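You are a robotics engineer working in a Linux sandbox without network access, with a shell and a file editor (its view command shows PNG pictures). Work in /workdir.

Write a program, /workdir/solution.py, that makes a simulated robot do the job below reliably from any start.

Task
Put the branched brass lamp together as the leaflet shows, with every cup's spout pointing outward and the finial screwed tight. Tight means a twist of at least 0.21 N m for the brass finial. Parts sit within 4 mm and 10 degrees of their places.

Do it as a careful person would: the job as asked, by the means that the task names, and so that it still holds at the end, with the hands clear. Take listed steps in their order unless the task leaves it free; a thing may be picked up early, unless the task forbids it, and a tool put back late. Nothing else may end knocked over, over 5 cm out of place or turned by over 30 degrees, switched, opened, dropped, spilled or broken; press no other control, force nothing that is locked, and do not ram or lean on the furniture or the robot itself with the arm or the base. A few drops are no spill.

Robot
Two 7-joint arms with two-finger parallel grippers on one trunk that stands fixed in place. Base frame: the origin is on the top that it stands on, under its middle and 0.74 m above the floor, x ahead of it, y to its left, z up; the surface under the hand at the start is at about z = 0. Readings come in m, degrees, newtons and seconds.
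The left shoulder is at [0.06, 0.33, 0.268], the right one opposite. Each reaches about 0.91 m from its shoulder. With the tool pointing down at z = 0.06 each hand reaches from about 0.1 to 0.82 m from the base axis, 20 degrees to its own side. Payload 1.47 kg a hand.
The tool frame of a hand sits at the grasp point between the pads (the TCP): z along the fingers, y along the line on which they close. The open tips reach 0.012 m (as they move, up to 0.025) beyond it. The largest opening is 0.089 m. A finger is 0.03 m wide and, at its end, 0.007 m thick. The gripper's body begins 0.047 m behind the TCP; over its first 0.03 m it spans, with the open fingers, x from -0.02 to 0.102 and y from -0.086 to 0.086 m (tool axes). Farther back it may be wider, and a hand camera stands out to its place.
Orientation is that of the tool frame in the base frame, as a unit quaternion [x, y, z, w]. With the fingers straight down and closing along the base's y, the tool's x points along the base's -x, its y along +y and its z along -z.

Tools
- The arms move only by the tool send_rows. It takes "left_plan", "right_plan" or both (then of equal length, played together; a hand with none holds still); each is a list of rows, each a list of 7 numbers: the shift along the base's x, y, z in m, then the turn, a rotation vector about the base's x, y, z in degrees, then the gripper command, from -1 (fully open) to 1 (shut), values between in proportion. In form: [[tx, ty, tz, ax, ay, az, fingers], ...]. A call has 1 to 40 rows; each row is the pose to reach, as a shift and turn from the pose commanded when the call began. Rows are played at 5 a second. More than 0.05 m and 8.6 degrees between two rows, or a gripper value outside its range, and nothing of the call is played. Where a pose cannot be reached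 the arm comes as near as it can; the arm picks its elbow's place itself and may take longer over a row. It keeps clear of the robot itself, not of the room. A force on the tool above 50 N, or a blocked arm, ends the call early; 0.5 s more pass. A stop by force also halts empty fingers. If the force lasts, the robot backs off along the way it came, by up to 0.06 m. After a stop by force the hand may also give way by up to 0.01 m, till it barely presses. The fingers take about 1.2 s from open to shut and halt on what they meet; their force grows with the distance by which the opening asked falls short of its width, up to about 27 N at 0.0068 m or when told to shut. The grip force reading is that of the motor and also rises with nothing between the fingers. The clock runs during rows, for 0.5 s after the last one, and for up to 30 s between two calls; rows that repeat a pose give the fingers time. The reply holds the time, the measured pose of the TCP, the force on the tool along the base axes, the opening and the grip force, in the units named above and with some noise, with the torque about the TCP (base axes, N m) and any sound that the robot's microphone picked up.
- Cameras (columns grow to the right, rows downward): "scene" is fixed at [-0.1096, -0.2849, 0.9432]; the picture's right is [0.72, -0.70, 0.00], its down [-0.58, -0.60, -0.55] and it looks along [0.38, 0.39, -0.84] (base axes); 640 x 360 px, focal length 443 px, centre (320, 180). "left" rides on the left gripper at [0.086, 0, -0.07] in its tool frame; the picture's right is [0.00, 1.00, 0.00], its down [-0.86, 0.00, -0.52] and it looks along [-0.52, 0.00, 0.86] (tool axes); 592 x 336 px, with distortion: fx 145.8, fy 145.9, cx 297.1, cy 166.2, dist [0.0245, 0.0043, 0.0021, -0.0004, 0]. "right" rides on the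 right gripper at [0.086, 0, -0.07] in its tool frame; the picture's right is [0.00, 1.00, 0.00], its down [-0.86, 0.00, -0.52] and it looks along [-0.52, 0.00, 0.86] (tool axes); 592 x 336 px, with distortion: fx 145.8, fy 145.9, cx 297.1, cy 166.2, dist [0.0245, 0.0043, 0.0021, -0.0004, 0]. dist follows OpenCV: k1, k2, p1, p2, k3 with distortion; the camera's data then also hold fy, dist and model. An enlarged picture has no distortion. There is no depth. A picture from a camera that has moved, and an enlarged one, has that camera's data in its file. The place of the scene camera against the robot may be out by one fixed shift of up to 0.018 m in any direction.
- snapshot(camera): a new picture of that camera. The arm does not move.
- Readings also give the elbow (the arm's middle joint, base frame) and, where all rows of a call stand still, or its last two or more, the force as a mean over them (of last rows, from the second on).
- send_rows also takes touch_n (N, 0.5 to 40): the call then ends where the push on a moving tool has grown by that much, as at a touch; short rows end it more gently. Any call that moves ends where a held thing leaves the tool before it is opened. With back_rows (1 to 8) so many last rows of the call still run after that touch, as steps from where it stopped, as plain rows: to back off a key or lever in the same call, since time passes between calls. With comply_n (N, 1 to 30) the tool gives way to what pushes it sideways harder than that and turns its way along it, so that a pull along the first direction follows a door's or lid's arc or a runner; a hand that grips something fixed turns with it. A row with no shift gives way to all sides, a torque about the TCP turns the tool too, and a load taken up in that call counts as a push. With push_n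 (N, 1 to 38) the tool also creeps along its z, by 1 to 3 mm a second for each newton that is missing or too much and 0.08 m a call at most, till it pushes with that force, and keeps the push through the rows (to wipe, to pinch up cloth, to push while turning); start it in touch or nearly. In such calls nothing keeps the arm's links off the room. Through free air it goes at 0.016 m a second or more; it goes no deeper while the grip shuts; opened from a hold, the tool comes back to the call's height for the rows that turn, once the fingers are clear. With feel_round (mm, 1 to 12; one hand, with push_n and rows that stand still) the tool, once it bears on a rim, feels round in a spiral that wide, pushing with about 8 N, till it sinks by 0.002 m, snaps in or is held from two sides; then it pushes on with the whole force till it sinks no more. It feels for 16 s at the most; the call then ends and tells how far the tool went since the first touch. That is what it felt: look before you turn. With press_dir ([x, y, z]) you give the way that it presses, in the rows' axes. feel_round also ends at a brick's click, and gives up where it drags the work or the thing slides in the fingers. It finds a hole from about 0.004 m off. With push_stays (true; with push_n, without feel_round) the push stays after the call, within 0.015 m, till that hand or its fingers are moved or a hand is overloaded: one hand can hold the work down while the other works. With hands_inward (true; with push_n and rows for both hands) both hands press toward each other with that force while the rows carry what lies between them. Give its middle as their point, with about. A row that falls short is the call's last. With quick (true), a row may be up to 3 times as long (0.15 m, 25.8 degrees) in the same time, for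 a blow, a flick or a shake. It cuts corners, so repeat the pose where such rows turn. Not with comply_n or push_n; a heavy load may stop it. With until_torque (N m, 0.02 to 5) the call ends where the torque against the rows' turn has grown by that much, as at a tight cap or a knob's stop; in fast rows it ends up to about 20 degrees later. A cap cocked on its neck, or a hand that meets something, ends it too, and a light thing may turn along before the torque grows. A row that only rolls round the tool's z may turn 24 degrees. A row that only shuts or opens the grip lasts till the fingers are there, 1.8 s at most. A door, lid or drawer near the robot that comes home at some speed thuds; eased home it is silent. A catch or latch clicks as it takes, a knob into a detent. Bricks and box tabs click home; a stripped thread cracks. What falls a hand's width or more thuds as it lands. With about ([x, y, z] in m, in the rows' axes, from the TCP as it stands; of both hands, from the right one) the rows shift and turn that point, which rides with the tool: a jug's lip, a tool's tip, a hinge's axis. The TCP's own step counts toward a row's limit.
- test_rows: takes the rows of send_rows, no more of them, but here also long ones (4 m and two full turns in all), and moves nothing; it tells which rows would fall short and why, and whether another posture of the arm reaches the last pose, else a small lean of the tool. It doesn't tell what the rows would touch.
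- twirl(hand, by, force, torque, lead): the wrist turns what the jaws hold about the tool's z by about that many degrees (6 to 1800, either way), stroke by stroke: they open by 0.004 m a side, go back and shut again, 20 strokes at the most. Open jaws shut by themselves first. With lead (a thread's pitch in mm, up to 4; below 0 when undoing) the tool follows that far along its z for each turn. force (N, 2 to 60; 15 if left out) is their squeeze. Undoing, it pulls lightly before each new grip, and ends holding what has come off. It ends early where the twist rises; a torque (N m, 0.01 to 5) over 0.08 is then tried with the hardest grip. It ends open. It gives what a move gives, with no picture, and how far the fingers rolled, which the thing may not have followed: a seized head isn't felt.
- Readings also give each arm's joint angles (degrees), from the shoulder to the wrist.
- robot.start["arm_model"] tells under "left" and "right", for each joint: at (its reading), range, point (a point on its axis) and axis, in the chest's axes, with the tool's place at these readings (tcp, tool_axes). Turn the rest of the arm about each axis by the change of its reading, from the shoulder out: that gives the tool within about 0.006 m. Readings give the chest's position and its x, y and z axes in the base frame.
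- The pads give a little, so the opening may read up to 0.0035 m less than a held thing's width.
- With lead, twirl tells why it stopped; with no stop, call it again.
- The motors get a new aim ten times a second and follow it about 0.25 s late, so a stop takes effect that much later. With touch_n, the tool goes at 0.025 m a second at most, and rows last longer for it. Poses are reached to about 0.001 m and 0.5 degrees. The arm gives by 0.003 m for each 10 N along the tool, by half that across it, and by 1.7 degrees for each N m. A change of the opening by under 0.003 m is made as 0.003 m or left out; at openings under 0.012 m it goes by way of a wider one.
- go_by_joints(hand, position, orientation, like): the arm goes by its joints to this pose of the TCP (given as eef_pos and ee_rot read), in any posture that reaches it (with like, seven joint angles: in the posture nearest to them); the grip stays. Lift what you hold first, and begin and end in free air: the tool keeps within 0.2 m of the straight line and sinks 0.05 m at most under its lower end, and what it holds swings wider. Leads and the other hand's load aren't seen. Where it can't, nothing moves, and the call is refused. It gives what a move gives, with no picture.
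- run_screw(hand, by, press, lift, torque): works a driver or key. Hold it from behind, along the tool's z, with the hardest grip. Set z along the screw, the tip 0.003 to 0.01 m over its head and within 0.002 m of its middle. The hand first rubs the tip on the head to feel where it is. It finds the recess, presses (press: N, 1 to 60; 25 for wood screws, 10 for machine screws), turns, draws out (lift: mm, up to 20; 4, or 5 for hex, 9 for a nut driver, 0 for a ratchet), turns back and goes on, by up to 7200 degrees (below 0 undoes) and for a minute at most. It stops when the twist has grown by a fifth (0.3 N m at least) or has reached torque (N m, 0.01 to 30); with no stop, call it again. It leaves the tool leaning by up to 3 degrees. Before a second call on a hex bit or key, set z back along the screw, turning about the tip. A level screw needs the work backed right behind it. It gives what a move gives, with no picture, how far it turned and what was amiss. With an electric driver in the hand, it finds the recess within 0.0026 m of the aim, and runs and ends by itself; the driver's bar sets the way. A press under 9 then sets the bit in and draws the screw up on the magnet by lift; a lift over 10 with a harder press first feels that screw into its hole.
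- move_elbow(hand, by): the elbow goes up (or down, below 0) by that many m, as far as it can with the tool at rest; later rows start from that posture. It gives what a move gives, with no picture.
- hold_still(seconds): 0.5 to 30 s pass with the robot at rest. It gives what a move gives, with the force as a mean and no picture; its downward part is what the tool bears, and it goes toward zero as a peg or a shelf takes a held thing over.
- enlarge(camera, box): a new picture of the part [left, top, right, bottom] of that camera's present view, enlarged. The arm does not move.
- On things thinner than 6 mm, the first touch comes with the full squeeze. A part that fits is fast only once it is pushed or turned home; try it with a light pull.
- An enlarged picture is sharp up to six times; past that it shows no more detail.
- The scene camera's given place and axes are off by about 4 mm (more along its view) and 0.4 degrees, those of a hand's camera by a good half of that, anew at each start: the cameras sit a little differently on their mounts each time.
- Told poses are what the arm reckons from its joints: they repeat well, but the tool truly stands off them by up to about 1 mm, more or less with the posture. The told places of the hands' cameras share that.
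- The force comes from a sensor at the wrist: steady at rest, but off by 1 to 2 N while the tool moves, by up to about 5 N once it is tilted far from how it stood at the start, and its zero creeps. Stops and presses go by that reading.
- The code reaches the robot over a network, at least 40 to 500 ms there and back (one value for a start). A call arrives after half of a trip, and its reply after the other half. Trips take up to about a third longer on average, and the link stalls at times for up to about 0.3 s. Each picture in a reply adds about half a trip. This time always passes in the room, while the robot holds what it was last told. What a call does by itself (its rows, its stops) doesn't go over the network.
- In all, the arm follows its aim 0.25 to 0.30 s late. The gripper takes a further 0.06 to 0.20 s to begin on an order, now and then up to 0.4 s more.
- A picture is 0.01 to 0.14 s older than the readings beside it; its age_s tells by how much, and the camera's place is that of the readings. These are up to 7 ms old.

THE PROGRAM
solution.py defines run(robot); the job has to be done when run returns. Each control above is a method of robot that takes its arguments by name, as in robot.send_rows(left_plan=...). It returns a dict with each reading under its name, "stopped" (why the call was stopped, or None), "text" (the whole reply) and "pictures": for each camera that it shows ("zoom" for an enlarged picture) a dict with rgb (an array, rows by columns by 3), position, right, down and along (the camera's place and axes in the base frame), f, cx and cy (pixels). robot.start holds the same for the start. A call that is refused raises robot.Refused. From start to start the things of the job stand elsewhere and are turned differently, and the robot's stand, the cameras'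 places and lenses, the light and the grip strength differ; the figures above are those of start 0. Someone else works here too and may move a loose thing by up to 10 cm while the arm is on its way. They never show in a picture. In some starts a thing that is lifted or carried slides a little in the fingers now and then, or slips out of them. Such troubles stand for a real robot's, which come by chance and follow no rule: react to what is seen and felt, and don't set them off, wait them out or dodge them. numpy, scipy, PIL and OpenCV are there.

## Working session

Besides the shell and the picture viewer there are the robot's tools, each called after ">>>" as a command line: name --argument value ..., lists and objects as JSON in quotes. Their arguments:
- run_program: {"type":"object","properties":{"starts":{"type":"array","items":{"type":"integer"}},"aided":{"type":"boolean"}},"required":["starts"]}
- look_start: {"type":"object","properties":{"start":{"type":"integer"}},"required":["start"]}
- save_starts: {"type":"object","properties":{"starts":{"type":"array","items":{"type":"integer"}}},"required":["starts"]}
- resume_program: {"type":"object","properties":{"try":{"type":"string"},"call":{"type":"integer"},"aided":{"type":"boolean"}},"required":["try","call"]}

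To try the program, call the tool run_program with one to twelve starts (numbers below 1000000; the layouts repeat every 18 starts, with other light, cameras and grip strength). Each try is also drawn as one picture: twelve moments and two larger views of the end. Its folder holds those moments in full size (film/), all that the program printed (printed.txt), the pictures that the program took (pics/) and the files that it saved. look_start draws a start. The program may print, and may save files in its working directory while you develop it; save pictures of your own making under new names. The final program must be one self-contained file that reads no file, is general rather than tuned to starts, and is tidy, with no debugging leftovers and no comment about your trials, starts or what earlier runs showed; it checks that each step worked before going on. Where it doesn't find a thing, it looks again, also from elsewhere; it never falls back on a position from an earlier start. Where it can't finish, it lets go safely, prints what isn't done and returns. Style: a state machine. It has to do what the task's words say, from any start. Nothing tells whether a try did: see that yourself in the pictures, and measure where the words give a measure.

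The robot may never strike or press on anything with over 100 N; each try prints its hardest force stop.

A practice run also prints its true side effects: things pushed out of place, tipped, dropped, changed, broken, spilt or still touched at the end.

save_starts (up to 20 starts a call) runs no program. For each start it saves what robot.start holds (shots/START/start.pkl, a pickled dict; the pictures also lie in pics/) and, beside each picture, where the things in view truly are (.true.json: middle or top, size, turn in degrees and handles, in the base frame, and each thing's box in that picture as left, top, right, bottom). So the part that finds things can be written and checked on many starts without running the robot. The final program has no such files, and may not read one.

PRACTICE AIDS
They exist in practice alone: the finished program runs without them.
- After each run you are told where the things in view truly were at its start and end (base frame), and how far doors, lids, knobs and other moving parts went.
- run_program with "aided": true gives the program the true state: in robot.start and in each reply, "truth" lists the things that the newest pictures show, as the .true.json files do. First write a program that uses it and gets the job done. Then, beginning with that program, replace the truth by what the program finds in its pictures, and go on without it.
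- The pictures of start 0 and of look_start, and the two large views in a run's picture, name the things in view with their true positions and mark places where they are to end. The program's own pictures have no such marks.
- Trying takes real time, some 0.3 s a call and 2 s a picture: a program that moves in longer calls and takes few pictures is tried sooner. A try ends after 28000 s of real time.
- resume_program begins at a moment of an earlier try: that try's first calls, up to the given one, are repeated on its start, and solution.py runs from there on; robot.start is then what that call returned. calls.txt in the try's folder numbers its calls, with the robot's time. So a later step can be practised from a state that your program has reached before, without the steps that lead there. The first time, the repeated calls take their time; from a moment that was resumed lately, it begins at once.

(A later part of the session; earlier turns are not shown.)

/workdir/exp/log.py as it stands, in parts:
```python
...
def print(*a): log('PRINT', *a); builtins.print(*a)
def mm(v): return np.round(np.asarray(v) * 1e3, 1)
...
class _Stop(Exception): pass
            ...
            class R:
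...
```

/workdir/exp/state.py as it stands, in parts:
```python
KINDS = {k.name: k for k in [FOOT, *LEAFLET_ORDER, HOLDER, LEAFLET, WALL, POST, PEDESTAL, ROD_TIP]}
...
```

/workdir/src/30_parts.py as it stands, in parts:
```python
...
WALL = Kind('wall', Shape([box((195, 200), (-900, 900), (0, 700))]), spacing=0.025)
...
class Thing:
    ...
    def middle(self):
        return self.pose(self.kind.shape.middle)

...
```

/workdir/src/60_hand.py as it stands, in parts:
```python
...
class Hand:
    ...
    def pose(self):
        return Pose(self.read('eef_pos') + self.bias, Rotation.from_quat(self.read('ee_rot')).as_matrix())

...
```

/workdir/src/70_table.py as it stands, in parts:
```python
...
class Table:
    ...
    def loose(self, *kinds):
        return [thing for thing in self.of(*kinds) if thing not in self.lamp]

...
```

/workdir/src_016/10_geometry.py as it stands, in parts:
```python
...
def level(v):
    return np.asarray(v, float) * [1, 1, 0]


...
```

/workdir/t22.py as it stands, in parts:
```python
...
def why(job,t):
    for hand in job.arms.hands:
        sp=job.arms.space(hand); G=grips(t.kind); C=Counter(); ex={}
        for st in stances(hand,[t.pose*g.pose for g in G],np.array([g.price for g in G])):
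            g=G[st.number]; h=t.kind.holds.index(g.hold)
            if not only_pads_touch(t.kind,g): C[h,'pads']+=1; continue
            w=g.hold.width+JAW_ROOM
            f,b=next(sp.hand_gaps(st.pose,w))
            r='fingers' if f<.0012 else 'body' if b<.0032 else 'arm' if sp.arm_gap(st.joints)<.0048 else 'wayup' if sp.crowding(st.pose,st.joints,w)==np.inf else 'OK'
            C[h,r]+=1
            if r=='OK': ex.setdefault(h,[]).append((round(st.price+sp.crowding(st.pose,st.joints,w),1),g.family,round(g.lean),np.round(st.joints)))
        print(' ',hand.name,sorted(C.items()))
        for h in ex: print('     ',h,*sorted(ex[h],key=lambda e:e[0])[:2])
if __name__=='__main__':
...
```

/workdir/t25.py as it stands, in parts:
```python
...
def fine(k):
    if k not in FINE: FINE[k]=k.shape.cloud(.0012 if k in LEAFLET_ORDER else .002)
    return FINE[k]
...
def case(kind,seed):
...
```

```bash
cd /workdir && cat > t26.py <<'EOF'
from t25 import *
from t22 import why
ims=[]
def plan(job,t):
    im=np.zeros((400,400,3),np.uint8)
    P=np.vstack([np.c_[o.pose(fine(o.kind)),np.full(len(fine(o.kind)),o is t)] for o in job.table.things if np.linalg.norm(level(o.middle-t.middle))<.3 and o.kind is not WALL]); P=P[P[:,2]<.2]; P=P[np.argsort(P[:,2])]
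    for x,y,z,me in P:
        u,v=int(200-(y-t.middle[1])*2000),int(200-(x-t.middle[0])*2000); g=int(min(255,50+z*5000))
        if 0<=u<400 and 0<=v<400: cv2.circle(im,(u,v),2 if me else 3,(0,g,g) if me else (g,g,g),-1)
    return im
for seed in eval(sys.argv[2]):
    job,rng=case(KINDS[sys.argv[1]],seed); t=job.table.loose(KINDS[sys.argv[1]])[0]
    print(seed,mm(t.middle),round(t.pose.tilt),'spout up',round(t.pose.R[2,0],2)); why(job,t); ims.append(plan(job,t)); cv2.putText(ims[-1],str(seed),(5,20),0,.7,(0,0,255),2)
while len(ims)%4: ims.append(ims[0]*0)
cv2.imwrite('m0.png',np.vstack([np.hstack(ims[i:i+4]) for i in range(0,len(ims),4)]))
EOF
sed -i 's/ex.setdefault(h,\[\]).append((round(st.price+sp.crowding(st.pose,st.joints,w),1),g.family,/ex.setdefault(h,[]).append((float(round(st.price+sp.crowding(st.pose,st.joints,w),1)),g.family[1:],/; s/key=lambda e:e\[0\])\[:2\])/key=lambda e:e[0])[:1])/' t22.py; python3 t26.py cup '[3,4,5,11,14,16,19,23]' | cut -c1-250
```

```text
3 [280.4 360.7  27.3] 120 spout up -0.56
  left [((0, 'OK'), 40), ((0, 'body'), 4), ((0, 'fingers'), 708), ((0, 'pads'), 247), ((1, 'OK'), 45), ((1, 'arm'), 1), ((1, 'body'), 6), ((1, 'fingers'), 589), ((1, 'pads'), 355)]
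      0 (2.8, (-0.008, 1, -120), 120, array([ -5.,  -9.,  -0., 162.,   4.,  44., -80.]))
      1 (3.3, (0.011, 0.45, -90), 90, array([  9., -15.,   2., 166., -33.,  50., -42.]))
  right [((0, 'OK'), 11), ((0, 'body'), 3), ((0, 'fingers'), 176), ((0, 'pads'), 214), ((1, 'OK'), 22), ((1, 'body'), 16), ((1, 'fingers'), 91), ((1, 'pads'), 246)]
      1 (1.9, (-0.008, 0.6, 100), 100, array([ 66.,  54.,   5.,  69.,  14.,  43., -41.]))
      0 (3.1, (-0.011, 0.45, 90), 90, array([ 60.,  49.,  11.,  85.,  27.,  26., -56.]))
4 [310.3 152.7  18.2] 61 spout up 0.84
  left [((0, 'body'), 334), ((0, 'fingers'), 532), ((0, 'pads'), 336), ((0, 'wayup'), 6), ((1, 'body'), 2), ((1, 'fingers'), 143), ((1, 'pads'), 1033)]
  right [((0, 'body'), 279), ((0, 'fingers'), 394), ((0, 'pads'), 255), ((0, 'wayup'), 6), ((1, 'body'), 2), ((1, 'fingers'), 168), ((1, 'pads'), 832)]
5 [192.8 334.3  21.5] 89 spout up -0.65
  left [((0, 'OK'), 1), ((0, 'body'), 2), ((0, 'fingers'), 137), ((0, 'pads'), 348), ((1, 'OK'), 3), ((1, 'body'), 29), ((1, 'fingers'), 176), ((1, 'pads'), 338)]
      1 (5.7, (-0.011, 0.45, 100), 100, array([  5., -16.,   1., 169., -12.,  54.,  55.]))
      0 (6.0, (0.011, 0.45, 120), 120, array([-20., -23.,  -2., 174.,  13.,  59.,   5.]))
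  right [((0, 'body'), 40), ((0, 'fingers'), 204), ((0, 'pads'), 335), ((1, 'body'), 57), ((1, 'fingers'), 62), ((1, 'pads'), 390)]
11 [290.6 232.   24.3] 80 spout up 0.3
  left [((0, 'fingers'), 254), ((0, 'pads'), 469), ((1, 'body'), 49), ((1, 'fingers'), 205), ((1, 'pads'), 532)]
  right [((0, 'fingers'), 254), ((0, 'pads'), 492), ((1, 'body'), 64), ((1, 'fingers'), 120), ((1, 'pads'), 580)]
14 [344.6 331.3  28.5] 154 spout up 0.15
  left [((0, 'OK'), 19), ((0, 'body'), 5), ((0, 'fingers'), 1191), ((0, 'pads'), 626), ((1, 'OK'), 1160), ((1, 'arm'), 27), ((1, 'body'), 244), ((1, 'fingers'), 34), ((1, 'pads'), 394), ((1, 'wayup'), 14)]
      1 (0.4, (0, 1, -180), 180, array([ -2.,   7.,   0., 140.,   1.,  59.,  12.]))
      0 (2.9, (0.011, 0.45, 170), 170, array([  2.,  -1.,  -0., 153.,  -4.,  46.,  33.]))
  right [((0, 'OK'), 6), ((0, 'arm'), 6), ((0, 'body'), 4), ((0, 'fingers'), 399), ((0, 'pads'), 197), ((1, 'OK'), 119), ((1, 'arm'), 90), ((1, 'body'), 141), ((1, 'fingers'), 13), ((1, 'pads'), 248)]
      1 (1.6, (-0.008, 1, 140), 140, array([70., 55., -3., 67., -9., 47., 61.]))
      0 (4.3, (0.011, 0.45, 160), 160, array([62., 61.,  4., 57.,  9., 59., 32.]))
16 [300.3 368.4  16.7] 62 spout up -0.46
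  left [((0, 'fingers'), 526), ((0, 'pads'), 246), ((1, 'fingers'), 200), ((1, 'pads'), 667)]
  right [((0, 'fingers'), 306), ((0, 'pads'), 356), ((1, 'fingers'), 31), ((1, 'pads'), 587)]
19 [300.4 -89.8  22.1] 80 spout up -0.11
  left [((0, 'fingers'), 274), ((0, 'pads'), 752), ((1, 'OK'), 8), ((1, 'body'), 34), ((1, 'fingers'), 200), ((1, 'pads'), 781), ((1, 'wayup'), 1)]
      1 (3.7, (0.011, 0.45, -70), 70, array([ 60.,  34.,  -1., 100.,  -3.,  69., -73.]))
  right [((0, 'fingers'), 320), ((0, 'pads'), 588), ((1, 'OK'), 6), ((1, 'body'), 31), ((1, 'fingers'), 232), ((1, 'pads'), 636), ((1, 'wayup'), 1)]
      1 (4.5, (-0.011, 0.45, 70), 70, array([ 36.,   1.,   2., 153.,  50.,  29., -53.]))
23 [244.7 422.1  28. ] 139 spout up -0.34
  left [((0, 'OK'), 21), ((0, 'arm'), 2), ((0, 'body'), 1), ((0, 'fingers'), 566), ((0, 'pads'), 233), ((1, 'OK'), 241), ((1, 'arm'), 63), ((1, 'body'), 21), ((1, 'fingers'), 82), ((1, 'pads'), 357), ((1, 'wayup'), 18)]
      1 (1.4, (0.008, 1, -100), 100, array([-34.,   5.,   0., 147.,  10.,  69.,  22.]))
      0 (2.2, (0.008, 0.6, -110), 110, array([-32.,   0.,   0., 153.,   7.,  57.,  24.]))
  right [((0, 'body'), 8), ((0, 'fingers'), 435), ((0, 'pads'), 151), ((1, 'OK'), 28), ((1, 'arm'), 56), ((1, 'body'), 331), ((1, 'fingers'), 135), ((1, 'pads'), 76), ((1, 'wayup'), 17)]
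      1 (3.1, (0, 0.6, -150), 150, array([66., 60.,  8., 61., 20., 42., 23.]))
```

View /workdir/m0.png

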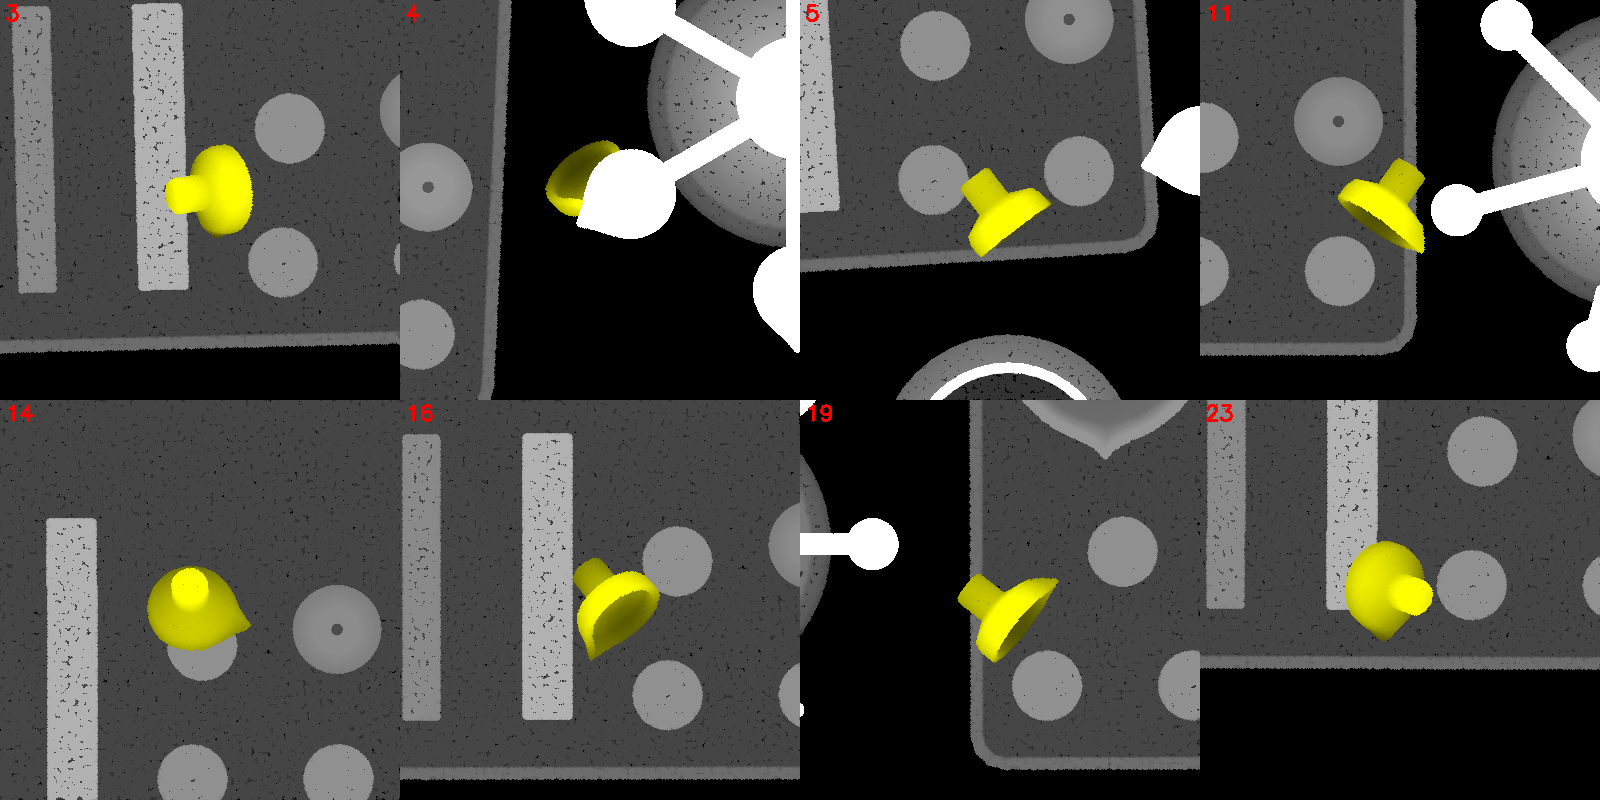

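```bash
cd /workdir; ls; ls src exp; wc -l src/*; cat build.sh
```

```text
build.sh
dev.py
devu.py
exp
log.txt
m0.png
m1.png
m2.png
mont.py
o1.txt
o2.txt
pics
runs
shots
solution.py
src
src_013
src_016
start0
t1.py
t10.py
t11.py
t12.py
t13.py
t14.py
t15.py
t16.py
t17.py
t18.py
t19.py
t2.py
t20.py
t21.py
t22.py
t23.py
t24.py
t25.py
t26.py
t3.py
t4.py
t5.py
t6.py
t7.py
t8.py
t9.py
exp:
e0.py
e1.py
e2.py
e3.py
e4.py
e5.py
e6.py
e7.py
e8.py
kin0.py
lib0.py
log.py
state.py

src:
10_geometry.py
20_mesh.py
30_parts.py
40_vision.py
45_finding.py
50_kinematics.py
60_hand.py
65_space.py
70_table.py
75_arms.py
80_job.py
   94 src/10_geometry.py
   96 src/20_mesh.py
  174 src/30_parts.py
  215 src/40_vision.py
  194 src/45_finding.py
   56 src/50_kinematics.py
  233 src/60_hand.py
  178 src/65_space.py
  184 src/70_table.py
   68 src/75_arms.py
  395 src/80_job.py
 1887 total
#!/bin/bash
cd /workdir
if [ $# -eq 0 ]; then cat src/[0-9]*.py | grep -v 'TRACE(' > solution.py; else cat src/[0-9]*.py exp/state.py exp/log.py "$@" > solution.py; fi
python3 -c "import ast;ast.parse(open('solution.py').read())"
```

```bash
cd /workdir; cat src/0*.py src/1*.py
```

```text
from functools import lru_cache

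import cv2
import numpy as np
from scipy.linalg import block_diag
from scipy.spatial import cKDTree
from scipy.spatial.transform import Rotation

MM = 0.001
EX, EY, UP = np.eye(3)


# ---------------------------------------------------------------- geometry

def unit(v):
    v = np.asarray(v, float)
    return v / np.maximum(np.linalg.norm(v, axis=-1, keepdims=True), 1e-12)


def turn(axis, degrees):
    return Rotation.from_rotvec(unit(axis) * np.radians(degrees)).as_matrix()


def square(R):
    """The rotation nearest to a rounded matrix."""
    return Rotation.from_matrix(R).as_matrix()


def heading(v):
    return float(np.degrees(np.arctan2(v[1], v[0])))


def towards(degrees):
    return turn(UP, degrees)[:, 0]


def wrap(degrees):
    return (degrees + 180.0) % 360.0 - 180.0


def angle(a, b):
    return float(np.degrees(np.arccos(np.clip(unit(a) @ unit(b), -1, 1))))


def swing(a, b):
    """The smallest rotation that takes direction a to direction b."""
    axis = np.cross(a, b)
    if np.linalg.norm(axis) < 1e-9:
        axis = np.cross(a, EX if abs(unit(a)[0]) < 0.9 else EY)
    return turn(axis, angle(a, b))


def level(v):
    return np.asarray(v, float) * [1, 1, 0]


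def corners(x, y, z):
    return np.array([(u, v, w) for u in x for v in y for w in z])


class Pose:
    """A rigid transform: position p and rotation matrix R."""

    def __init__(self, p=(0, 0, 0), R=np.eye(3)):
        self.p = np.array(p, float)
        self.R = np.array(R, float)

    def __call__(self, points):
        return np.asarray(points) @ self.R.T + self.p

    def __mul__(self, other):
        return Pose(self(other.p), self.R @ other.R)

    def inv(self):
        return Pose(-self.R.T @ self.p, self.R.T)

    def shifted(self, by):
        return Pose(self.p + by, self.R)

    def turned(self, R, about):
        return Pose(R @ (self.p - about) + about, R @ self.R)

    def degrees_to(self, other):
        return float(np.degrees(Rotation.from_matrix(other.R @ self.R.T).magnitude()))

    @property
    def tilt(self):
        return angle(self.R[:, 2], UP)

    @property
    def yaw(self):
        return heading(self.R[:, 0])

cat: 'src/0*.py': No such file or directory
```

```bash
cd /workdir; cat src/20*.py src/30*.py
```

```text
# ---------------------------------------------------------------- shapes

def loft(rings):
    """Vertices and triangles of a capped tube through closed rings of points (mm)."""
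    rings = np.asarray(rings, float)
    count, n = rings.shape[:2]
    points = np.vstack([rings.reshape(-1, 3), rings[0].mean(0), rings[-1].mean(0)]) * MM
    a = np.arange(n)
    b = (a + 1) % n
    faces = [np.c_[b, a, np.full(n, count * n)],
             np.c_[a + (count - 1) * n, b + (count - 1) * n, np.full(n, count * n + 1)]]
    for k in np.arange(count - 1) * n:
        faces += [np.c_[k + a, k + b, k + n + b], np.c_[k + a, k + n + b, k + n + a]]
    faces = np.vstack(faces)
    if np.linalg.det(points[faces]).sum() < 0:
        faces = faces[:, ::-1]
    return points, faces


def lathe(profile, n=40, at=(0, 0), bulge=None):
    """A body turned about z from (radius, height) pairs; bulge(angle, r, z) adds to the radius."""
    a = np.arange(n) * 2 * np.pi / n
    rings = []
    for r, z in profile:
        radius = r + (bulge(a, r, z) if bulge else 0)
        rings.append(np.c_[at[0] + radius * np.cos(a), at[1] + radius * np.sin(a), np.full(n, z)])
    return loft(rings)


def box(x, y, z):
    return loft([[(x[0], y[0], h), (x[1], y[0], h), (x[1], y[1], h), (x[0], y[1], h)] for h in z])


def sweep(path, half=4.0, wide=3.87, bevel=0.6):
    """A square bar along a path in the xz plane."""
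    path = np.array(path, float)
    d = unit(np.diff(path, axis=0))
    tangents = unit(np.vstack([d[:1], d[:-1] + d[1:], d[-1:]]))
    section = [(half, wide - bevel), (half - bevel, wide), (bevel - half, wide), (-half, wide - bevel)]
    section += [(a, -b) for a, b in section[::-1]]
    return loft([[(x - a * tz, b, z + a * tx) for a, b in section] for (x, z), (tx, tz) in zip(path, tangents)])


class Shape:
    """A triangle mesh that can tell which of its edges show in a picture."""

    def __init__(self, pieces, openings=(), crease=55):
        starts = np.cumsum([0] + [len(p) for p, _ in pieces])
        self.points = np.vstack([p for p, _ in pieces])
        self.faces = np.vstack([f + s for (_, f), s in zip(pieces, starts)])
        corners = self.points[self.faces]
        self.normals = unit(np.cross(corners[:, 1] - corners[:, 0], corners[:, 2] - corners[:, 0]))
        sides = np.sort(self.faces[:, [0, 1, 1, 2, 2, 0]].reshape(-1, 2), axis=1)
        order = np.lexsort(sides.T)
        self.edges = sides[order[::2]]
        first, second = order[::2] // 3, order[1::2] // 3
        self.flanks = np.stack([self.normals[first], self.normals[second]], 1)
        self.convex = np.einsum('ij,ij->i', self.normals[first],
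                                corners[second].mean(1) - corners[first].mean(1)) < 0
        bend = np.einsum('ij,ij->i', self.flanks[:, 0], self.flanks[:, 1])
        self.sharp = self.convex & (bend < np.cos(np.radians(crease)))
        for outline in openings:
            n = len(outline)
            ring = len(self.points) + np.arange(n)
            self.points = np.vstack([self.points, np.asarray(outline) * MM])
            self.edges = np.vstack([self.edges, np.c_[ring, np.roll(ring, -1)]])
            self.flanks = np.concatenate([self.flanks, np.tile(UP, (n, 2, 1))])
            self.convex = np.r_[self.convex, np.ones(n, bool)]
            self.sharp = np.r_[self.sharp, np.ones(n, bool)]
        self.middle = (self.points.min(0) + self.points.max(0)) / 2
        self.radius = np.linalg.norm(self.points - self.middle, axis=1).max()

    def outline(self, eye, spacing):
        """Evenly spaced samples (edge number, share along it) of the edges that show from eye."""
        a, b = self.points[self.edges[:, 0]], self.points[self.edges[:, 1]]
        sight = unit(eye - (a + b) / 2)
        facing = np.einsum('ijk,ik->ij', self.flanks, sight)
        rim = self.convex & (facing[:, 0] * facing[:, 1] < 0)
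        shown = np.flatnonzero(rim | (self.sharp & (facing.min(1) > 0.1)))
        length = np.linalg.norm(np.cross(b - a, sight)[shown], axis=1)
        ends = np.cumsum(length)
        at = np.arange(spacing / 2, ends[-1], spacing)
        k = np.searchsorted(ends, at)
        return shown[k], 1 - (ends[k] - at) / length[k], rim[shown[k]]

    def cloud(self, spacing):
        """Points spread over the surface, about spacing apart."""
        corners = self.points[self.faces]
        area = np.linalg.norm(np.cross(corners[:, 1] - corners[:, 0], corners[:, 2] - corners[:, 0]), axis=1) / 2
        rng = np.random.default_rng(0)
        count = int(8 * area.sum() / spacing ** 2)
        picked = corners[rng.choice(len(area), count, p=area / area.sum())]
        points = np.einsum('ij,ijk->ik', rng.dirichlet(np.ones(3), count), picked)
        return points[np.unique(np.round(points / spacing), axis=0, return_index=True)[1]]


# ---------------------------------------------------------------- the gripper and the things, in mm

MOUNT = Pose([0.086, 0, -0.07], turn(EY, -31.17) @ turn(UP, 90))


def tip_reach(width):
    """How far the fingertips stand beyond the TCP at an opening."""
    return float(np.interp(width / MM, [0, 15, 30, 45, 60, 75, 88.8], [24.6, 25.1, 24.8, 23.4, 21, 17.1, 12.2])) * MM


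def rounded(x, y, corner):
    """The outline of a rectangle with rounded corners."""
    centres = [(x[1] - corner, y[1] - corner), (x[0] + corner, y[1] - corner),
               (x[0] + corner, y[0] + corner), (x[1] - corner, y[0] + corner)]
    return [(u + corner * np.cos(a), v + corner * np.sin(a))
            for k, (u, v) in enumerate(centres) for a in np.radians(90 * k + np.array([0, 30, 60, 90]))]


def fingers(width):
    tip = tip_reach(width) / MM
    pieces = []
    for side in (-1, 1):
        for half, z, y, corner in [(14.7, (tip - 44.8, tip - 1.4), (0, 2.2), 2.7),
                                   (15, (tip - 46, tip + 0.1), (2.2, 7.35), 2.15),
                                   (8.2, (tip - 50, tip - 10), (7.35, 13.7), 3.2)]:
            pieces.append(loft([[(u, side * (width / MM / 2 + face), v) for u, v in rounded((-half, half), z, corner)]
                                for face in y]))
    return Shape(pieces, crease=120)


def hand_boxes(width):
    """Boxes round the hand, in its tool frame: four for the fingers, then the rest."""
    tip, gap = tip_reach(width) / MM, width / MM / 2
    wide = max(63, gap + 42)
    boxes = [((-x, x), sorted((side * (gap + y[0]), side * (gap + y[1]))), z) for x, y, z in
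             [(15, (0, 7.4), (tip - 46, tip)), (8.2, (7.4, 13.7), (tip - 46, tip - 10)),
              (14, (0, 22), (tip - 52, tip - 36))] for side in (-1, 1)]
    boxes += [((-20, 20), (-wide, wide), (-80, min(tip - 50, -47))), ((-30, 30), (-50, 50), (-80, -47)),
              ((-20, 20), (gap + 14, wide), (-50, tip - 50)), ((-20, 20), (-wide, -gap - 14), (-50, tip - 50)),
              ((-45, 45), (-63, 63), (-170, -80)), ((-57, -30), (-19, 19), (-120, -79)),
              ((76, 111), (-13, 13), (-100, -64)), ((35, 90), (-13, 13), (-130, -84))]
    return np.array(boxes) * MM


def bored(profile, n=40):
    """A turned part with a bore for the rod, chamfered below."""
    return lathe([(4.55, 1.2), (5.75, 0), *profile, (4.55, profile[-1][1]), (4.55, 1.3)], n)


def spout(a, r, z):
    return 9.8 * np.exp(-np.abs(wrap(np.degrees(a))) / 14.65) * np.clip((z - 16.7) / 15.6, 0, 1) ** 1.26 * (r > 12)


def dish_points(a, r, z):
    return 8.2 * np.exp(-np.abs((np.degrees(a) + 36) % 72 - 36) / 6.4) * np.clip((z - 5) / 9.2, 0, 1) * (r > 30)


def rod(start):
    return lathe([(3.8, z) for z in np.linspace(start, 235.1, 5)] + [(2.65, 236)], 24)


def tray(side, holders):
    """A tray with two bars on one side and round holders for the cups."""
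    rings = [[(x, y, z) for x, y in rounded((d - 135, 135 - d), (d - 145, 145 - d), 16 - d)]
             for d, z in [(1, 0), (0, 12), (3, 12), (4, 4)]]
    return Shape([loft(rings), box((-105, 35), sorted((14 * side, 36 * side)), (4, 25.5)),
                  box((-105, 35), sorted((80 * side, 96 * side)), (4, 17.5)),
                  *[lathe([(16, 4), (16, 19)], 24, at) for at in holders]])


class Hold:
    """Where a part can be gripped: a point (x, z), the width there and how far the fingertips go past it.

    The part is round about its z there, unless across gives the direction in which the fingers have to close.
    spins are the turns of the hand about that z, each with a price.
    """

    def __init__(self, x, z, width, depth, across=EY, spins=None):
        self.point, self.width, self.depth = np.array([x, 0, z]) * MM, width * MM, depth * MM
        self.axes = swing(EY, across)
        self.spins = spins or dict.fromkeys(range(0, 360, 15), 0)


class Kind:
    """A sort of thing.

    symmetry: how often it looks alike in a turn (0: round); seat: its height on the rod;
    lean: how many degrees the hand may lean while it fits the part.
    """

    def __init__(self, name, shape, symmetry=0, seat=None, holds=(), lean=55, spacing=0.003):
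        self.name, self.shape, self.symmetry = name, shape, symmetry
        self.seat, self.holds, self.lean = seat, holds, lean
        self.cloud = shape.cloud(spacing)


ROD_TOP = 0.236
THREAD_PITCH = 1.25
TRAY_FLOOR = 0.004
HOLES = [Pose(20 * MM * (towards(a) + UP), turn(UP, a)) for a in range(0, 360, 60)]
HOLE_RIM = 4.2 * MM * np.array([(1, 1, 0), (-1, 1, 0), (-1, -1, 0), (1, -1, 0)])
SOCKET = Pose(np.array([75.9, 0, 17]) * MM)
MAKESHIFT = {0: 3, 180: 3}

FOOT = Kind('foot', Shape([lathe([(73.6, 0), (73.6, 5.2), (70.7, 7.6), (65.5, 8.3), (63.6, 12.8), (55.9, 14.8),
                                  (27.8, 23.4), (19.9, 32.4), (21.2, 34.5), (19, 40)], 72), rod(39)]), spacing=0.004)
THICK_STEM = Kind('thick stem', Shape([bored([(18, 0), (17.7, 4.1), (12.2, 7.4), (12.5, 9.3), (20.7, 17), (20.7, 28.9),
                                              (12, 38.3), (11.6, 41.5), (16.8, 45.8), (17.1, 50)])]),
                  seat=0.040, holds=[Hold(0, 23, 41.4, 10)])
HUB = Kind('hub', Shape([bored([(26, 0), (29, 3), (29, 19.4), (28.4, 20)], 48)], [h(HOLE_RIM) / MM for h in HOLES]),
           symmetry=6, seat=0.090, holds=[Hold(0, 11.5, 58, 6)])
SLIM_STEM = Kind('slim stem', Shape([bored([(12.3, 0), (12.4, 5.8), (8.9, 10.1), (10.3, 31.7), (15.7, 41.4),
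                                            (15.6, 52.2), (10.5, 56.5), (11, 60)])]),
                 seat=0.110, holds=[Hold(0, 47, 31.4, 11)])
ARM = Kind('arm', Shape([sweep([(0.4, 4), (1.1, 11.3), (2, 15.7), (3.5, 18.5), (6, 21), (14.1, 24.7), (17.8, 25.4),
                                (21.7, 24.8), (25.6, 23.2), (28.8, 20), (35.6, 8.3), (38, 4.4), (41.7, 1.5),
                                (45.1, -0.2), (65, -4.3), (68, -4.5), (70.9, -3.3), (73.6, -0.8), (74.9, 3.3),
                                (75.8, 12.3)]),
                         sweep([(0, -15), (0, 0.5)], 3.87, 3.9, 0.5), box((-4.1, 7.9), (-4.5, 4.5), (0, 4.5)),
                         lathe([(6.2, 12), (11.4, 17.2), (11.4, 30.9), (9.45, 30.9), (9.45, 17)], 32, (75.9, 0))],
                        crease=60),
           symmetry=1, lean=25, spacing=0.0025,
           holds=[Hold(75.9, 24, 22.8, 9, spins={side + off: abs(off) / 20 for side in (90, 270)
                                                 for off in (-30, -15, -5, 0, 5, 15, 30)}),
                  Hold(30, 17, 7.7, 10, spins=MAKESHIFT),
                  Hold(33.5, 11.6, 10.7, 4, across=(0.79, 0, 0.62), spins=MAKESHIFT),
                  Hold(1.9, -2, 12, 3.5, across=EX, spins=MAKESHIFT),
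                  Hold(72, 11.2, 39.4, 3, across=UP, spins=MAKESHIFT)])
CUP = Kind('cup', Shape([lathe([(7, 0), (8, 1), (8, 16.7), (19.2, 21.9), (20.7, 25.9), (20.7, 32.3), (18.7, 32.3),
                                (18.2, 25.9), (10, 21.9)], 72, bulge=spout)]),
           symmetry=1, holds=[Hold(0, 29, 41.4, 9), Hold(0, 7, 16, 6)], lean=25)
RING = Kind('ring', Shape([bored([(11.4, 0), (20.6, 2.8), (20.5, 11.3), (10.4, 14)])]),
            seat=0.170, holds=[Hold(0, 7, 41, 5.5)])
DISH = Kind('dish', Shape([lathe([(4.55, 1.2), (5.75, 0), (20, 0), (42, 5), (48.3, 14.2), (46.1, 14.2), (40, 6),
                                  (12.25, 4), (12.25, 24), (4.55, 24), (4.55, 1.3)], 90, bulge=dish_points)]),
            symmetry=5, seat=0.184, holds=[Hold(0, 15, 24.5, 7)])
BEAD = Kind('bead', Shape([bored([(10, 0), (14.2, 3.4), (14.2, 12.7), (10.2, 16)])]),
            seat=0.208, holds=[Hold(0, 8, 28.4, 5.5)])
FINIAL = Kind('finial', Shape([lathe([(4.55, 10), (4.55, 1.2), (5.75, 0), (11.1, 0), (11, 5), (16, 11.2),
                                      (15.9, 23.5), (7.1, 34.4), (8.9, 40.7), (1.5, 63.3)])], crease=35),
              seat=0.224, holds=[Hold(0, 17, 32, 9)], lean=1)
LEAFLET_ORDER = [THICK_STEM, HUB, SLIM_STEM, *6 * [ARM], *6 * [CUP], RING, DISH, BEAD, FINIAL]

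ROD_TIP = Kind('tip of the rod', Shape([rod(205)]))
TRAYS = [Kind('tray', tray(1, [(-94.3, -108), (-94.3, -35), (-27.4, -40)])),
         Kind('tray', tray(-1, [(-94.3, 108), (-94.3, 35), (-27.4, 70)]))]
HOLDER = Kind('cup holder', Shape([lathe([(16, 0), (16, 15)])]))
LEAFLET = Kind('leaflet', Shape([loft([[(0, y, 3), (149, y, 261), (195, y, 0)] for y in (-210, 210)])]), spacing=0.008)
WALL = Kind('wall', Shape([box((195, 200), (-900, 900), (0, 700))]), spacing=0.025)
POST = Kind('post', Shape([lathe([(50, 0), (50, 110)]),
                           loft([[(x + dx, y, z) for x, y in rounded((-25, 25), (-25, 25), 20)]
                                 for dx, z in [(0, 110), (-180, 800)]])]), spacing=0.008)
PEDESTAL = Kind('pedestal', Shape([lathe([(64, 0), (64, 12), (48, 16), (50, 180), (50, 320)])]), spacing=0.006)
SHOULDER = Kind('shoulder', Shape([loft([[(x, y, z) for x, y in rounded((-135, 135), (-75, 75), 60)]
                                         for z in (170, 430)])]), spacing=0.008)


class Thing:
    def __init__(self, kind, pose):
        self.kind, self.pose = kind, pose

    @property
    def middle(self):
        return self.pose(self.kind.shape.middle)

    @property
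    def body(self):
        return self.kind.shape, self.pose

    @property
    def points(self):
        return self.pose(self.kind.cloud)
```

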